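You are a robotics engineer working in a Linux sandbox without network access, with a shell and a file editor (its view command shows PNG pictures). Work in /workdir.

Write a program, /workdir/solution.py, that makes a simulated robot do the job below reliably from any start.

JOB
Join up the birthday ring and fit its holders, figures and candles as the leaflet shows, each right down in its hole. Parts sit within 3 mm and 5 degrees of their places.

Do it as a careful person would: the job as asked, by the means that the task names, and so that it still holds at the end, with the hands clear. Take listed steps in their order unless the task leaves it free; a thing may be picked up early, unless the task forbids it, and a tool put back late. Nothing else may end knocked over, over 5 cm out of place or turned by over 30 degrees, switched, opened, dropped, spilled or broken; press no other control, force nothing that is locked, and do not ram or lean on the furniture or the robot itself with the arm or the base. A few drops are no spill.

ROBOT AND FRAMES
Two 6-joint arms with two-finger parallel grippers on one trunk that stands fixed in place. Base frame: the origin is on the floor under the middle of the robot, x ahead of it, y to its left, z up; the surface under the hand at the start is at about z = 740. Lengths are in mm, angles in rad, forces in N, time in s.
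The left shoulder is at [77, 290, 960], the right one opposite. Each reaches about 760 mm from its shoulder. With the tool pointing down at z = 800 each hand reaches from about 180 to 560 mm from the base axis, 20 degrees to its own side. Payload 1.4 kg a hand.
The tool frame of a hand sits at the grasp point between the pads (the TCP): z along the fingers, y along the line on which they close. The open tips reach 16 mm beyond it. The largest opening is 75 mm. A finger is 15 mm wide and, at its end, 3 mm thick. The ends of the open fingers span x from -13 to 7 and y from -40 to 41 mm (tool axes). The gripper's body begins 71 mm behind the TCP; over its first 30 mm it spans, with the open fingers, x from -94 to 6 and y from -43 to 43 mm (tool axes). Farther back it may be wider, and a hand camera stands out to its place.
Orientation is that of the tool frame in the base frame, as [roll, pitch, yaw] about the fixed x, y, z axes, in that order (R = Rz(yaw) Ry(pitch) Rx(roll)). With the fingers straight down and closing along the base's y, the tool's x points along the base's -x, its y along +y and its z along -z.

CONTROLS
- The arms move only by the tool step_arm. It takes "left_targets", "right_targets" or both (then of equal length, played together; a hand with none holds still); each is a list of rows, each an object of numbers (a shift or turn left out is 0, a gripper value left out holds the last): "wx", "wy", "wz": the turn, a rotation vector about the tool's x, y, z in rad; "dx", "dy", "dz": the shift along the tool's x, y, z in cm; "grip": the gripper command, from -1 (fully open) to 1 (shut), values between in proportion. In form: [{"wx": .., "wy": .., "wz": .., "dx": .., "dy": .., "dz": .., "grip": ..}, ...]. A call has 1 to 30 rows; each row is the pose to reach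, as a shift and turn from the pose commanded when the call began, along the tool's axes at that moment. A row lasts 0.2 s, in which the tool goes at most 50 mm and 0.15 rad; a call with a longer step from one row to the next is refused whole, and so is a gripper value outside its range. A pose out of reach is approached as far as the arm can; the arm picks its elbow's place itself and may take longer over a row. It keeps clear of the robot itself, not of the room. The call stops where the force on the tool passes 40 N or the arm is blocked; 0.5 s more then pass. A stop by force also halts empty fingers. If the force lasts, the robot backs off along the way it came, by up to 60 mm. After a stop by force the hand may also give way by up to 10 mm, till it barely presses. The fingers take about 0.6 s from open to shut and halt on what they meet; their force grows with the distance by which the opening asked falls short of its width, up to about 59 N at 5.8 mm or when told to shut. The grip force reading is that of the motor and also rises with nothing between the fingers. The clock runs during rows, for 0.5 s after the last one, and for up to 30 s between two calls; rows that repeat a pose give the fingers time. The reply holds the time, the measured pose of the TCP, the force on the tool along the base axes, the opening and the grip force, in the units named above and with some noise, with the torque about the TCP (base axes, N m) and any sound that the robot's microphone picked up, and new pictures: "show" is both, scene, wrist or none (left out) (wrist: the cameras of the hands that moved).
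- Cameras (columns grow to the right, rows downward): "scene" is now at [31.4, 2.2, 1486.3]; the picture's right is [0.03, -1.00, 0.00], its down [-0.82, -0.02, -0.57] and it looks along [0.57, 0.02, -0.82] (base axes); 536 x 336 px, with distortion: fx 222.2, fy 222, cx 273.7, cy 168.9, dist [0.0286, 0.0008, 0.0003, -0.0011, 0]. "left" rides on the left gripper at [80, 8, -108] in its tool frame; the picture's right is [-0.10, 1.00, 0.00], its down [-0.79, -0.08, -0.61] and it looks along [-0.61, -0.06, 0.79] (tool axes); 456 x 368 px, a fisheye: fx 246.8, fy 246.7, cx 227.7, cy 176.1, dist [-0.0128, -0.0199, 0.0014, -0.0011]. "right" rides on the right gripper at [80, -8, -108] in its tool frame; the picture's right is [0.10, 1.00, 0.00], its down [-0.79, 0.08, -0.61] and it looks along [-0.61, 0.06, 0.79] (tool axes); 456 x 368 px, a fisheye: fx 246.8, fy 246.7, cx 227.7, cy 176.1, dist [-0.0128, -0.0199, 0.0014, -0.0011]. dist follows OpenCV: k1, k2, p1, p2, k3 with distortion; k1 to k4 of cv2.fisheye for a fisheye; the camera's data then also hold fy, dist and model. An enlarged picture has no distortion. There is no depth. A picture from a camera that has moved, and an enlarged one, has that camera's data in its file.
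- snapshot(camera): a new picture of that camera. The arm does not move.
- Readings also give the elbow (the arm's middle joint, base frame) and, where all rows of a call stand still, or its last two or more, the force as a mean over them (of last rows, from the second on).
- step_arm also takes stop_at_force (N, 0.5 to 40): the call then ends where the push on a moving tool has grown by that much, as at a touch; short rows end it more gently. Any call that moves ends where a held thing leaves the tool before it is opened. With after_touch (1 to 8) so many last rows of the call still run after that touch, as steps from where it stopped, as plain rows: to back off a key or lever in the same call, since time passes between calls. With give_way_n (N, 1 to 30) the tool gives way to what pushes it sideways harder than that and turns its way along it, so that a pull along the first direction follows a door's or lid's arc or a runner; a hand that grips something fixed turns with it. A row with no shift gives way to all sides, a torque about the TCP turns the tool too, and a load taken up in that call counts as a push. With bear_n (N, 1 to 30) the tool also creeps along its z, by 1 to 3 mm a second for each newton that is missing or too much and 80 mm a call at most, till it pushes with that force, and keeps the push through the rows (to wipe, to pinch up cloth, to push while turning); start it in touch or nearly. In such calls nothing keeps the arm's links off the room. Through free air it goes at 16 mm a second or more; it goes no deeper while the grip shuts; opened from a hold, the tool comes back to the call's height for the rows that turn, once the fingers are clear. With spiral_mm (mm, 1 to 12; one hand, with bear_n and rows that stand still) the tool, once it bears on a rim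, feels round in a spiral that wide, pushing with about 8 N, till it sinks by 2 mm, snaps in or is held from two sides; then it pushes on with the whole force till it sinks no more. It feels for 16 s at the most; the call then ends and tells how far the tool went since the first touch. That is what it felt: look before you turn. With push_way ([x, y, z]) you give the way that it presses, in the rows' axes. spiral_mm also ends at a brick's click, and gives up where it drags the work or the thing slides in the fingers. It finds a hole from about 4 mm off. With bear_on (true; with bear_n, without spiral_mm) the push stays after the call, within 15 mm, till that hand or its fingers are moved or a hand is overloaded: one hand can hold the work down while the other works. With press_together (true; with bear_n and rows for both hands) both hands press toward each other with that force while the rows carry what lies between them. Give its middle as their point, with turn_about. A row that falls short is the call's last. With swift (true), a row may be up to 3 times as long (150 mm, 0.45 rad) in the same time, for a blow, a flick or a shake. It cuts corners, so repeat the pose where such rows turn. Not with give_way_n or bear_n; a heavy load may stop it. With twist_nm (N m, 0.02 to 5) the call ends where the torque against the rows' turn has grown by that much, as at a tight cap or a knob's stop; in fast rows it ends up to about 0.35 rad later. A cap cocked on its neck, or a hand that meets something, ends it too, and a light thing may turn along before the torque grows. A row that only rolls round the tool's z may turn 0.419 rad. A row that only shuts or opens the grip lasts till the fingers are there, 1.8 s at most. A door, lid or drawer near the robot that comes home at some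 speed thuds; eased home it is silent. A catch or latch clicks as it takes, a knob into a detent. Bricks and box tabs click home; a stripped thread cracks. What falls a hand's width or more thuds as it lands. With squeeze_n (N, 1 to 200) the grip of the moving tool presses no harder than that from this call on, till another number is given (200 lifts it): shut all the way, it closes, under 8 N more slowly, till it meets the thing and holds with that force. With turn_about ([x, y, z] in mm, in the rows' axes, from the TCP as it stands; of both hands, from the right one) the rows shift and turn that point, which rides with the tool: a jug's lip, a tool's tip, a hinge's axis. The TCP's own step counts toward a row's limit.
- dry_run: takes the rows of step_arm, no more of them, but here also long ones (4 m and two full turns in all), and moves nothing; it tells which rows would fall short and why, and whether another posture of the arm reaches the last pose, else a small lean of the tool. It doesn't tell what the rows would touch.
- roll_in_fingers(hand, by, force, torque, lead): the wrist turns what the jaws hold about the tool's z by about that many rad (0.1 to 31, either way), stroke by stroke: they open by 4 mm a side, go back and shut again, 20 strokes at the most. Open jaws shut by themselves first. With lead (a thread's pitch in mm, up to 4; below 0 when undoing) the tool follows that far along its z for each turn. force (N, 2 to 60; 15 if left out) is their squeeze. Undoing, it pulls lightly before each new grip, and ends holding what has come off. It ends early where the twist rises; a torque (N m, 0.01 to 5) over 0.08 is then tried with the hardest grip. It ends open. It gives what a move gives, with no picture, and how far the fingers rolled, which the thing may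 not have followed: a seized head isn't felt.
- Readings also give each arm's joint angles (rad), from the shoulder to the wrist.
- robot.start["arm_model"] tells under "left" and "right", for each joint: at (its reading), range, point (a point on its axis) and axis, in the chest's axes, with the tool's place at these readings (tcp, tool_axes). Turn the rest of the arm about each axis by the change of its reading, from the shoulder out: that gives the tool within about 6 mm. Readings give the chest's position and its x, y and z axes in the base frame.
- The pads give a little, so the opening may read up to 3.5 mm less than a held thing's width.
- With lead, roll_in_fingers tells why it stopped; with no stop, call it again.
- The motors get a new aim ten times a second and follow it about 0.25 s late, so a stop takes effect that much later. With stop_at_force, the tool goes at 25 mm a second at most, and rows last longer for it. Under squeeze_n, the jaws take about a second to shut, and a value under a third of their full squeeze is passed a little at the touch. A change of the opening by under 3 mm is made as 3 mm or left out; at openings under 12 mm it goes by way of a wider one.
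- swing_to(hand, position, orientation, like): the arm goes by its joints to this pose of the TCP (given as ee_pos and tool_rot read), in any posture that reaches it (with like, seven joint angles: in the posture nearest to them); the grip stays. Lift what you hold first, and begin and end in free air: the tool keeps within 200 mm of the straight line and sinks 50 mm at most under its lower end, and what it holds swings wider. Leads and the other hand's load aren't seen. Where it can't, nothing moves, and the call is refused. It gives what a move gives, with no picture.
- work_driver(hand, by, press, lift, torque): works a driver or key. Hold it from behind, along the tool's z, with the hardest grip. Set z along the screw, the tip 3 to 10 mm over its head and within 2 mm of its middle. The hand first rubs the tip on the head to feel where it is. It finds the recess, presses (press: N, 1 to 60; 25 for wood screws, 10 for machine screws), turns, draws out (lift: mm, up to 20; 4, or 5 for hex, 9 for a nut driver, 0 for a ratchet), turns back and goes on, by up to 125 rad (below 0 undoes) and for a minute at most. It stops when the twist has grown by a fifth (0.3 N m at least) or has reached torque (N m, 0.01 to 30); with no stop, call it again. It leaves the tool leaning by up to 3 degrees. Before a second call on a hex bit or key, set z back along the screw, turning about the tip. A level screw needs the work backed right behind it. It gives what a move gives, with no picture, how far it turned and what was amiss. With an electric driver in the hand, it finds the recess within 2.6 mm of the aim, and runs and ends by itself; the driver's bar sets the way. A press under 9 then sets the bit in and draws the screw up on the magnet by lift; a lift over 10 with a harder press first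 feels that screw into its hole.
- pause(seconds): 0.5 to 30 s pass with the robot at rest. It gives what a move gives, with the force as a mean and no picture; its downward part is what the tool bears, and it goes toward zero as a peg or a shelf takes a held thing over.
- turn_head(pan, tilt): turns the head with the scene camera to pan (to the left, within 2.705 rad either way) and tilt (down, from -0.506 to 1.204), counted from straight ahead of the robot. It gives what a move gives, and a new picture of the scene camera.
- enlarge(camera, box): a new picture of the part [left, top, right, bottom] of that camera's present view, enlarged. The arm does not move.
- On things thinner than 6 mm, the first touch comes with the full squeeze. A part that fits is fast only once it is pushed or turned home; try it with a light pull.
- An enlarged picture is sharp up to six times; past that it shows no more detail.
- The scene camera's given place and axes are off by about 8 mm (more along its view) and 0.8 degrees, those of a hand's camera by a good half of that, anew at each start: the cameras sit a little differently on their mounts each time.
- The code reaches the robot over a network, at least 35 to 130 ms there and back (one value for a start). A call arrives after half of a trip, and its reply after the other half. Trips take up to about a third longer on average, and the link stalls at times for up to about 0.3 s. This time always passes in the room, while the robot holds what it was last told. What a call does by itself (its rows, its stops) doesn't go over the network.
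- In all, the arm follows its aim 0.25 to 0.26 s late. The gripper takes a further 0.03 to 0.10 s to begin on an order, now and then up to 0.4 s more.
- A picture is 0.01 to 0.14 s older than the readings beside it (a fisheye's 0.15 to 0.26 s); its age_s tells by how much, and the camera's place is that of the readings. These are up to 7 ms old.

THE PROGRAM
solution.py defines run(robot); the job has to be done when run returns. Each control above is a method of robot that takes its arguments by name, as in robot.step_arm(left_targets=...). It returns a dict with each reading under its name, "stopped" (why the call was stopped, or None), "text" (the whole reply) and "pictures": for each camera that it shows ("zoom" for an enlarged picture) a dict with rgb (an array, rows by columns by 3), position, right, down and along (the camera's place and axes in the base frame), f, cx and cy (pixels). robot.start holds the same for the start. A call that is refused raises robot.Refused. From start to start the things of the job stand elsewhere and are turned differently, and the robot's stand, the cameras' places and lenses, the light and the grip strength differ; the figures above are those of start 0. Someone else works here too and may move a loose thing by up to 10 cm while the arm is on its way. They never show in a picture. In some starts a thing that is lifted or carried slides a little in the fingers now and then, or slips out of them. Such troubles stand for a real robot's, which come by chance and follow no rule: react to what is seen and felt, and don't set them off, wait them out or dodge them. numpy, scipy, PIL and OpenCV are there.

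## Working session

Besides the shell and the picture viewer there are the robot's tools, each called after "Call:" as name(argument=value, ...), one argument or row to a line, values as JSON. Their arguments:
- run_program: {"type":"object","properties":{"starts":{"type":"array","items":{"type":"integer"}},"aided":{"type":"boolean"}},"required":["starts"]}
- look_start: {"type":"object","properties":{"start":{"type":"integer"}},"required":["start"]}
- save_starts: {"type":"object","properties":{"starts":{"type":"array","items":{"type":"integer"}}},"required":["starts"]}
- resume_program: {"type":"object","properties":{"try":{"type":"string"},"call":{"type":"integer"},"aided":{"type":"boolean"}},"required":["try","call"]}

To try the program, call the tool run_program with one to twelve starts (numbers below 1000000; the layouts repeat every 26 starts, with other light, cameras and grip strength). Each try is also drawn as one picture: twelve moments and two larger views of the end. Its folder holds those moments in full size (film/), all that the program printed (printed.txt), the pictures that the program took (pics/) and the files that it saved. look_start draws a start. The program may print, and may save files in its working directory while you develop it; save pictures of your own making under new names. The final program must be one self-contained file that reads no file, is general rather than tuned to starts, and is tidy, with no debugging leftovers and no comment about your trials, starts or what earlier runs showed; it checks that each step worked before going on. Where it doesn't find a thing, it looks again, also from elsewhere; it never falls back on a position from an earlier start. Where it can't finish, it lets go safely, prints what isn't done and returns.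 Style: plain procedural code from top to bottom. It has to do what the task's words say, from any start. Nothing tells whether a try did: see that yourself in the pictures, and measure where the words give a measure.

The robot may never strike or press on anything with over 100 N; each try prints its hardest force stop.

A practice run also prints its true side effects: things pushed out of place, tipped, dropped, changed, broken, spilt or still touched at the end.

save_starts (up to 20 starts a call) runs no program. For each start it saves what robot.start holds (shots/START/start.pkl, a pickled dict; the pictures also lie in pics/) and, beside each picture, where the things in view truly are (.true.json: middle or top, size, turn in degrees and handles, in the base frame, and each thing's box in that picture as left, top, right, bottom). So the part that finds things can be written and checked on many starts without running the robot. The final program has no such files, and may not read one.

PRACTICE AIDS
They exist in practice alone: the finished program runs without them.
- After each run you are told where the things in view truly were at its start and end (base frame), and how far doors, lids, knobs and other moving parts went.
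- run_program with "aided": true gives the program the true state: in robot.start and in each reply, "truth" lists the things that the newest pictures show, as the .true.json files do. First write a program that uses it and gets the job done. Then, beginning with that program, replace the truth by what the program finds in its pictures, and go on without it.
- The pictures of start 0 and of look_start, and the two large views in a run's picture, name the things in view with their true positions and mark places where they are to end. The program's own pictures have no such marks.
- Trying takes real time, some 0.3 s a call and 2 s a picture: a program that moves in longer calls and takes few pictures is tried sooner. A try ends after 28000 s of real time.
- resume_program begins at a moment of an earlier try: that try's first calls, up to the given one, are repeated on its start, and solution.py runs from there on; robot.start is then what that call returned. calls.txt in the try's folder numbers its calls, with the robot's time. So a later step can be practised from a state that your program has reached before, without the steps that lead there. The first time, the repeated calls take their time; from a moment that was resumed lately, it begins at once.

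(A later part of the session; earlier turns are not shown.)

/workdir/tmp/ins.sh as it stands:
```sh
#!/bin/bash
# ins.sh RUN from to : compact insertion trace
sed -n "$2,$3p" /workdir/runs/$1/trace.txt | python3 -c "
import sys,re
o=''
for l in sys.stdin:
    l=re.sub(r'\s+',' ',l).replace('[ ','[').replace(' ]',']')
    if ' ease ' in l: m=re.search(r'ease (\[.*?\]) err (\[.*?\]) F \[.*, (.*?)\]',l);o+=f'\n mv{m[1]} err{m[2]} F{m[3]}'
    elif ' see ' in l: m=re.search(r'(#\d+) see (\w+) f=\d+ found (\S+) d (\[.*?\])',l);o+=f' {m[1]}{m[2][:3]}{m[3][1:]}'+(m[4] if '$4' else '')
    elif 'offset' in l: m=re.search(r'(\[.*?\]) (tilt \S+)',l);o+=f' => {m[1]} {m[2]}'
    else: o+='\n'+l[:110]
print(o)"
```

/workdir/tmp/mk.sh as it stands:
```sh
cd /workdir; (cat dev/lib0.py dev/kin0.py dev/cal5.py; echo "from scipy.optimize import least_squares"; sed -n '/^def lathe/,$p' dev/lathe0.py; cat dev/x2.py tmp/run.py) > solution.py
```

```bash
cd /workdir; sed -n 65,99p runs/017_start9/trace.txt | grep -v see | cut -c1-120; sed -n 191,223p runs/017_start9/trace.txt | grep -v see | cut -c1-120; tmp/ins.sh 017_start14 385 460 | cut -c1-140; tmp/ins.sh 017_start11 943 978 1| cut -c1-240;  tmp/ins.sh 017_start11 1060 1141 1 | cut -c1-200
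```

```text
 134.6 PLACE #55 orange [419. 206. 748.] tilt 5 [real 362 cpu 40]
 146.6   travel to [341. 251. 806.] err [-4.  -0.2 -1. ]
 146.6   offset beside 10.49 above 35.85 [-6.6 -8.1 33.6 -9.4 -4.2 35.8] tilt 0.8 chord 11.09
 150.4   ease [  9.    7.  -12.5] err [-0.5 -0.5  0.5] F [0.4, -0.2, -2.1]
 150.4   offset beside 2.87 above 22.89 [ 0.7  2.8 22.   1.1  2.2 22.9] tilt 0.3 chord 1.51
 153.7   ease [ 0.5 -0.2 -0.7] err [-0.2 -0.3 -0.5] F [-0.3, -1.0, -1.4]
 153.7   offset beside 2.87 above 22.10 [ 1.1  2.6 21.8  1.3  2.4 22.1] tilt 0.1 chord 1.30
 157.0   ease [0.  0.1 0.8] err [ 1.1  0.4 -0.1] F [-1.1, -0.9, -1.5]
 157.0   offset beside 2.60 above 22.87 [ 2.   1.6 22.9  2.   1.7 22.8] tilt 0.1 chord 0.51
 160.3   ease [-0.9  0.1 -0.1] err [-0.2 -0.2  0.2] F [-0.2, 0.0, -0.9]
 160.3   offset beside 3.09 above 23.10 [ 1.   2.9 23.1  1.4  2.4 22.9] tilt 0.1 chord 1.35
 163.6   ease [ 0.1 -0.5 -0.1] err [-0.2  0.2 -0.2] F [0.1, -0.2, -1.2]
 163.6   offset beside 2.71 above 22.26 [ 1.1  2.5 22.3  1.2  2.4 22.2] tilt 0.0 chord 1.46
 167.0   ease [ 0.3 -0.4  0.2] err [-0.3  0.4 -0. ] F [0.0, 0.5, -0.8]
 167.0   offset beside 2.21 above 22.52 [ 1.2  1.7 22.2  1.   2.  22.5] tilt 0.1 chord 1.52
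 170.4   ease [0.3 0.1 0.3] err [-0.5  0.   0. ] F [0.4, 0.5, -0.9]
 170.4   offset beside 2.33 above 23.05 [ 1.2  1.7 22.7  0.8  2.2 23.1] tilt 0.1 chord 1.81
 173.7   ease [ 0.5 -0.2 -0.2] err [ 0.4 -0.2 -0.6] F [0.2, -0.2, -0.9]
 173.7 !! Taking stock again: the orange did not go into its place
 366.9 PLACE #198 orange [419. 206. 748.] tilt 5 [real 1007 cpu 75]
 376.3   travel to [419. 296. 805.] err [ 0.3 -1.5 -2.2]
 376.3   offset beside 5.09 above 36.24 [ 4.2 -1.9 36.1  4.5 -2.4 36.2] tilt 0.5 chord -0.88
 380.1   ease [ -3.8   2.  -13.2] err [1.4 0.3 0.9] F [0.6, -0.6, -1.0]
 380.1   offset beside 1.35 above 23.43 [ 0.8 -0.  23.4  1.2 -0.6 23.4] tilt 0.4 chord 0.35
 383.5   ease [-1.3 -0.2 -0.4] err [1.6 0.5 1.1] F [0.3, 0.2, -1.8]
 383.5   offset beside 1.60 above 24.17 [ 1.3 -0.4 24.2  1.5 -0.7 23.8] tilt 0.3 chord 0.16
 386.9   ease [-1.5  0.1 -1.4] err [-0.1 -0.8 -0.4] F [-2.1, -0.1, -1.6]
 386.9   offset beside 1.83 above 22.44 [-1.2 -1.4 22.2 -1.3 -1.3 22.4] tilt 0.2 chord 2.26
 390.2   ease [0.1 0.8 0.3] err [-0.1  0.6 -0.4] F [0.5, 0.8, -1.7]
 390.2   offset beside 1.08 above 22.06 [-0.4  1.  22.   0.   0.5 22.1] tilt 0.1 chord 1.72
 394.0   ease [ 0.  -1.2 -8.4] err [0.8 0.4 0.4] F [0.1, 0.6, -0.6]
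 394.0   offset beside 1.00 above 14.15 [-0.5  0.3 13.8  0.4 -0.9 14.2] tilt 0.2 chord -0.08
 398.4   ease [  0.3  -0.3 -15.6] err [0.7 0.5 2.3] F [-1.0, -0.7, 0.6]
 398.4   offset beside 0.41 above 1.14 [-0.1  0.4  0.8  0.1  0.1  1.1] tilt 0.2 chord -0.02
 404.2   ease [-0.1 -0.1 27.9] err [-1.  -0.9 -0.2] F [-0.8, 0.0, -0.9]
 404.2   placed; done: True off [0.38 0.  ] lean 0.0

 505.4 PICK #279 holder right [338. -200. 747.] tilt -22 cost 4.7 [real 1661 cpu 103] 
 519.9 travel to [333. -230. 795.] err [0.5 -0.5 0.2]  #284hol.91
 mv[1.7 5.9 -26.8] err[-0.1 -0.1 0.4] F0.2 #286hol.91
 mv[0.4 -0.3 23.4] err[-0.3 -0.9 -0.3] F0.1
 528.7 picked 16.5 
 528.7 PLACE #288 holder [321. 168. 756.] tilt 45 [real 1696 cpu 103] 
 540.6 travel to [317. 160. 818.] err [-0.6 0.4 -0.]  #292pin.87 #292hol.90 => [-2.2 -0.4 28.] tilt 1.9
 mv[0.2 2. -13.2] err[-0.5 0.2 -0.4] F0.3 #294pin.85 #294hol.84 => [-1.7 0.5 14.3] tilt 0.6
 mv[1.5 -0.7 0.7] err[-0.6 -0.2 -0.9] F-0.3 #296pin.86 #296hol.85 => [-0.5 0.3 14.3] tilt 0.1
 mv[0.5 0.2 -8.1] err[2.4 3.2 6.1] F-0.4 #298pin.85 #298hol.84 => [2.2 4.2 13.] tilt 1.2
 mv[-1.8 -3.1 2.4] err[-0.8 0.3 0.3] F0.0 #300pin.85 #300hol.84 => [-0.4 0.4 15.] tilt 0.1
 mv[0.4 0.1 0.2] err[-0.9 -1.1 -2.5] F-0.2 #302pin.86 #302hol.85 => [-1.1 -0.7 12.7] tilt 0.3
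 mv[1. 1.1 2.6] err[0.2 -0.8 -1.4] F-1.1 #304pin.86 #304hol.84 => [-0.6 0.1 14.] tilt 0.2
 mv[0.7 0.4 -7.8] err[1.8 2.8 6.1] F1.0 #306pin.85 #306hol.80 => [3.5 3.5 12.9] tilt 1.1
 mv[-3.9 -2.5 2.4] err[0.3 -0.7 -1.2] F-0.8 #308pin.86 #308hol.84 => [-0.2 -0.6 13.5] tilt 0.1
 mv[0.2 1. 1.7] err[-0.9 1.6 1.5] F-0.8 #310pin.83 #310hol.87 => [-0.6 1.4 15.6] tilt 0.3
 mv[0.9 -1.3 -0.7] err[-0.5 -0.8 -1.5] F-0.7 #312pin.87 #312hol.84 => [-1.4 0.9 14.2] tilt 0.1
 mv[1.5 -0.1 0.9] err[0.7 -0.3 0.4] F-0.4 #314pin.86 #314hol.85 => [0.7 0.4 16.] tilt 0.2
 mv[-0.7 -0.1 -9.8] err[3.1 3.8 6.] F0.8 #316pin.86 #316hol.86 => [5.4 3.5 12.9] tilt 1.2
 mv[-3. -2.8 2.5] err[1. 0.1 -0.1] F0.3 #318pin.85 #318hol.83 => [0.1 0.8 14.9] tilt 0.1
 mv[-0.2 -0.3 0.4] err[0.5 0.7 0.3] F-0.4 #320pin.84 #320hol.84 => [0.3 1.3 15.5] tilt 0.2
 mv[-0.4 -0.8 -0.5] err[-0.2 0.4 0.3] F-0.4 #322pin.85 #322hol.86 => [-0.7 1.3 15.6] tilt 0.1
 mv[0.7 -0.8 -0.2] err[0. 0.1 -0.2] F0.2 #324pin.84 #324hol.85 => [0.6 0.1 15.2] tilt 0.2

1414.6 PICK #757 candle right [533. -78. 748.] tilt 35 cost 2.7 [real 4532 cpu 243] 
1424.6 travel to [533. -78. 858.] err [-0.7 -0.7 -0.8]  #761can.98[-0.5 0.7 -13. -3.2 -2.1 -3.4]
 mv[-1.7 -0.9 -52.1] err[-0.1 0.4 0.7] F-0.2 #763can.94[-0.3 2.3 0. -1.8 0.9 0.]
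 mv[0.8 0.9 -0.8] err[-0. 1.1 -0.3] F-0.2 #765can.93[-0.1 0.4 -2. -0.7 -0.3 0.1]
 mv[-0.2 -1.2 24.3] err[0.2 -0.7 -1.1] F-0.5
1438.1 picked 11.2 
1438.1 PLACE #767 candle [447. 126. 770.] tilt 34 [real 4579 cpu 244] 
1444.1 travel to [447. 128. 858.] err [-0.2 -0. -0.1]  #770blu.79[-0.1 0.4 -1. 3.4 -1.6 -0.5] #770hol.83[-0.4 -0.4 0. 0.8 -0.2 -0.5] #770can.93[4.1 -3.8 -0. 0.6 2.1 1.1] => [-2.2 3.6 30.] tilt 5.9
 mv[6.6 0.9 -15.3] err[0.1 1.1 3.1] F0.6 #772blu.89[0. 0. 1. -0.2 2.1 0.2] #772hol.81[-0.2 0. 0. -1.1 -0.2 -0.3] #772can.91[0.5 -0.3 0. -0.1 -0.2 0.1] => [0.1 -1.6 17.8] tilt 1.1
 mv[0.6 2.3 -3.5] err[-1.4 0.3 -1.5] F-0.7 #774blu.86[-0. 0. 0. -0.1 0.3 -0.6] #774hol.85[-0.3 0.1 0. -0.3 0. -0.1] #774can.94[-0.3 0.2 0. 0. 0. 0.1] => [-1.2 -0.6 13.9] tilt 0.2
 mv[1. 0.1 0.7] err[0.4 -0.1 2.7] F0.4 #776blu.87[-0. 0. 0.1 0. 0.1 0.7] #776hol.82[0.1 -0.1 0. -0.1 0.1 -0.1] #776can.90[0.4 -0.2 -0. -0.1 0. 0.] => [0.6 -0.1 16.8] tilt 0.7
 mv[-0.3 0.5 -11.1] err[0.8 -0.2 0.6] F-0.1 #778blu.86[-0.1 0. -0.1 0.1 -0.6 -0.3] #778hol.82[0.1 -0.1 -0. 0.9 0.3 0.] #778can.85[2.8 -1.9 0.3 1.5 2.2 0.4] => [1.8 1.9 7.1] tilt 3.5
1458.6 !! Taking stock again: the candle can't be brought there as it is held 

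1564.3 PICK #840 candle right [532. -158. 748.] tilt 34 cost 2.3 [real 5082 cpu 263] 
1571.8 travel to [533. -158. 858.] err [-3.2 -0.5 -0.2]  #843can.97[0.1 -0.8 -0.4 -3.3 -1.4 -2.5]
 mv[-0.9 -1. -51.7] err[-1.4 -0.6 -0.3] F0.7 #845can.98[-1.7 5.5 2.4 -1.8 -0.4 -1.9]
 mv[5.5 2. -1.9] err[-1.1 -0.2 -0.4] F-0.2 #847can.93[-0.1 -0. 0.3 -0.9 0.3 0.3]
 mv[-0.1 1.2 24.4] err[-1. -0.3 -2.] F-0.7
1585.0 picked 11.2 
1585.0 PLACE #849 candle [330. 227. 770.] tilt 35 [real 5122 cpu 264] 
1593.2 travel to [331. 226. 858.] err [-0.8 0.3 1.5]  #852pin.86[0.2 0.4 0.2 -0.6 -0.2 2.8] #852hol.83[-0.1 0.3 0. 0.1 0.5 -0.5] #852can.85[7.3 -3.1 0.1 2.2 3.7 0.8] => [2.3 3.8 27.3] tilt 8.4
1593.2 !! Taking stock again: the candle can't be brought there as it is held 
1602.9 SURVEY 20 missing ['candle'] can(227,-459,984/14) [real 5188 cpu 271] 
1602.9 PLACE #868 candle [343. 29. 748.] tilt 27 [real 5188 cpu 271] 
1619.6 travel to [346. 32. 823.] err [-0.2 -0. -0.6]  #871can.92[-0.9 0.2 1.6 0.3 -0.1 -1.1]
 mv[-0.3 -0.8 -9.2] err[-0.1 -1. -0.4] F-0.3
 mv[0. 0. -5.6] err[0.1 0.7 2.3] F1.7
 mv[-0.1 -0.7 -5.3] err[1.6 0.8 5.1] F1.6
 mv[0.4 -0.4 49.6] err[0.1 -0.3 -1.5] F-1.3 #878can.97[0.2 0.1 0. -0.4 -0.9 0.7]
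1634.1 placed; done: False off [106.07 -21.59] lean 0.7 
1641.7 PICK #881 candle left [345. 28. 750.] tilt 9 cost 0.5 [real 5313 cpu 272] 
1651.1 travel to [345. 28. 860.] err [0. 1. -0.7]  #884can.99[-1. 0.3 7.2 -0.8 2.4 0.5]
 mv[-0.5 2.5 -48.6] err[-1.6 -0.2 -1.] F-0.4 #886can.92[-0.1 -0.1 3.6 -0.3 -0.2 0.7]
 mv[1.1 0.1 1.7] err[0.3 -0.4 -0.4] F-0.3 #888can.69[2. 1.9 -2.7 2.3 -2.3 -5.4]
 mv[4. -4. -5.] err[-0.4 -0. 0.6] F0.0 #890can.67[2.1 2.2 -2.5 2.1 -2.3 -6.6]
 mv[4.6 -4.5 -7.4] err[0.1 -0.2 0.8] F0.5 #892can.68[-1.4 -1.5 1. -0.1 -0.5 -1.4]
 mv[-1.7 1.2 -2.] err[-0.5 -0.1 -0.3] F-0.3
1672.6 !! Taking stock again: the fingers did not close well on the candle 
1682.5 SURVEY 20 missing ['candle'] can(391,128,769/3) can(288,12,748/6) [real 5399 cpu 282] 
1682.5 PICK #911 candle left [391. 128. 769.] tilt 6 cost 0.1 [real 5400 cpu 283] 
1699.3 travel to [387. 127. 879.] err [0.5 0.1 0.1]  #914can.95[-1.6 3. -2.9 -4.4 -0.1 -1.6]
 mv[-1.6 1.6 -51.9] err[-0.4 -0.3 1.] F-0.3 #916can.85[0.7 1. -1.3 -0.8 0.2 -0.7]
 mv[0.8 -0.2 -1.7] err[-0.6 0.4 -0.7] F1.1 #918can.76[-0.1 -0.1 -0.5 -0.9 0.5 -1.5]
 mv[-0.7 -0. 23.1] err[0.8 -0.3 0.6] F0.7
1713.1 picked 11.2 
1713.1 PLACE #920 candle [329. 226. 769.] tilt 4 [real 5451 cpu 284] 
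1719.0 travel to [330. 226. 858.] err [-0.6 0.5 -1.]  #923pin.98[-0.1 0.1 -0.5 -1.1 -0.4 -1.] #923hol.91[0.2 0.3 -0. -0.1 0.3 -0.2] #923can.87[-0.5 -2.1 0.1 3.2 -0.5 2.6] => [3.6 -1.6 30.4] tilt 2.5
 mv[-1.1 0.5 -15.5] err[0.1 -0.2 0.] F0.1 #925pin.95[0. -0.1 0. 0.2 -0.1 0.3] #925hol.88[-0.1 0.3 0. -0.1 -0.1 -0.] #925can.86[0.2 0.6 -0.1 0.5 -0.1 -1.1] => [0.4 -0.5 13.7] tilt 0.4
 mv[-0.9 0.5 -7.7] err[0.2 0.3 -0.3] F0.4 #927pin.96[-0. -0.1 0.2 0.3 1.1 0.1] #927hol.85[0.1 0.5 -0. -0.8 -0.1 -0.1] #927can.87[-0.6 -2.1 0.2 1.1 -0.3 1.8] => [1.1 -0.7 7.4] tilt 2.5
 mv[0.7 -0. -9.1] err[1. -0.1 1.4] F0.5 #929pin.96[-0. 0. 0. -0.5 -0.4 0.7] #929hol.89[0. -0.2 0. 0. 0.6 -0.1] #929can.80[0.5 1.7 -0. -1.3 0.3 -0.9] => [0. -0. -1.7] tilt 1.7
 mv[0. 0.1 51.5] err[0.5 -0.2 0.1] F0.8 #933pin.94[0.4 0. 0.1 0.3 1. -0.5] #933hol.88[-0.4 -0.2 -0.1 0.1 -0.1 -0.] #933can.90[-1.1 -2.7 0.1 -0.1 -0.1 -0.5]
1736.4 placed; done: True off [0.16 -2.09] lean 0.4 
1736.4 PICK #933 candle left [288. 12. 748.] tilt 10 cost 0.0 [real 5613 cpu 287] 
1743.5 travel to [287. 19. 858.] err [-0. 0.8 -0.8]  #936can.06[-0.2 1.4 -1. -16.1 2.5 -0.7]
1748.5 travel to [220. 101. 900.] err [-0.3 0.3 -0.2] 
1749.5 SEEK left candle [287. 17. 791.] True (array([337., 28., 754.]), 89) 
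1749.5 NOT PICKED 74.9 
1749.5 !! Taking stock again: there is no way to move the candle 
```

```bash
cd /workdir && wc -l src/*.py && cat mk.sh
```

```text
  267 src/p0_shapes.py
  255 src/p1_vision.py
  295 src/p2_survey.py
   99 src/p3_arms.py
  277 src/p4_plan.py
  309 src/p5_robot.py
  332 src/p6_job.py
 1834 total
#!/bin/bash
# mk.sh dev [extra.py] | mk.sh final
cd /workdir
if [ "$1" = final ]; then cat src/p*.py > solution.py; else cat src/p*.py dev/trace.py $2 > solution.py; fi
python3 -c "import ast;ast.parse(open('solution.py').read())" && wc -l solution.py
```

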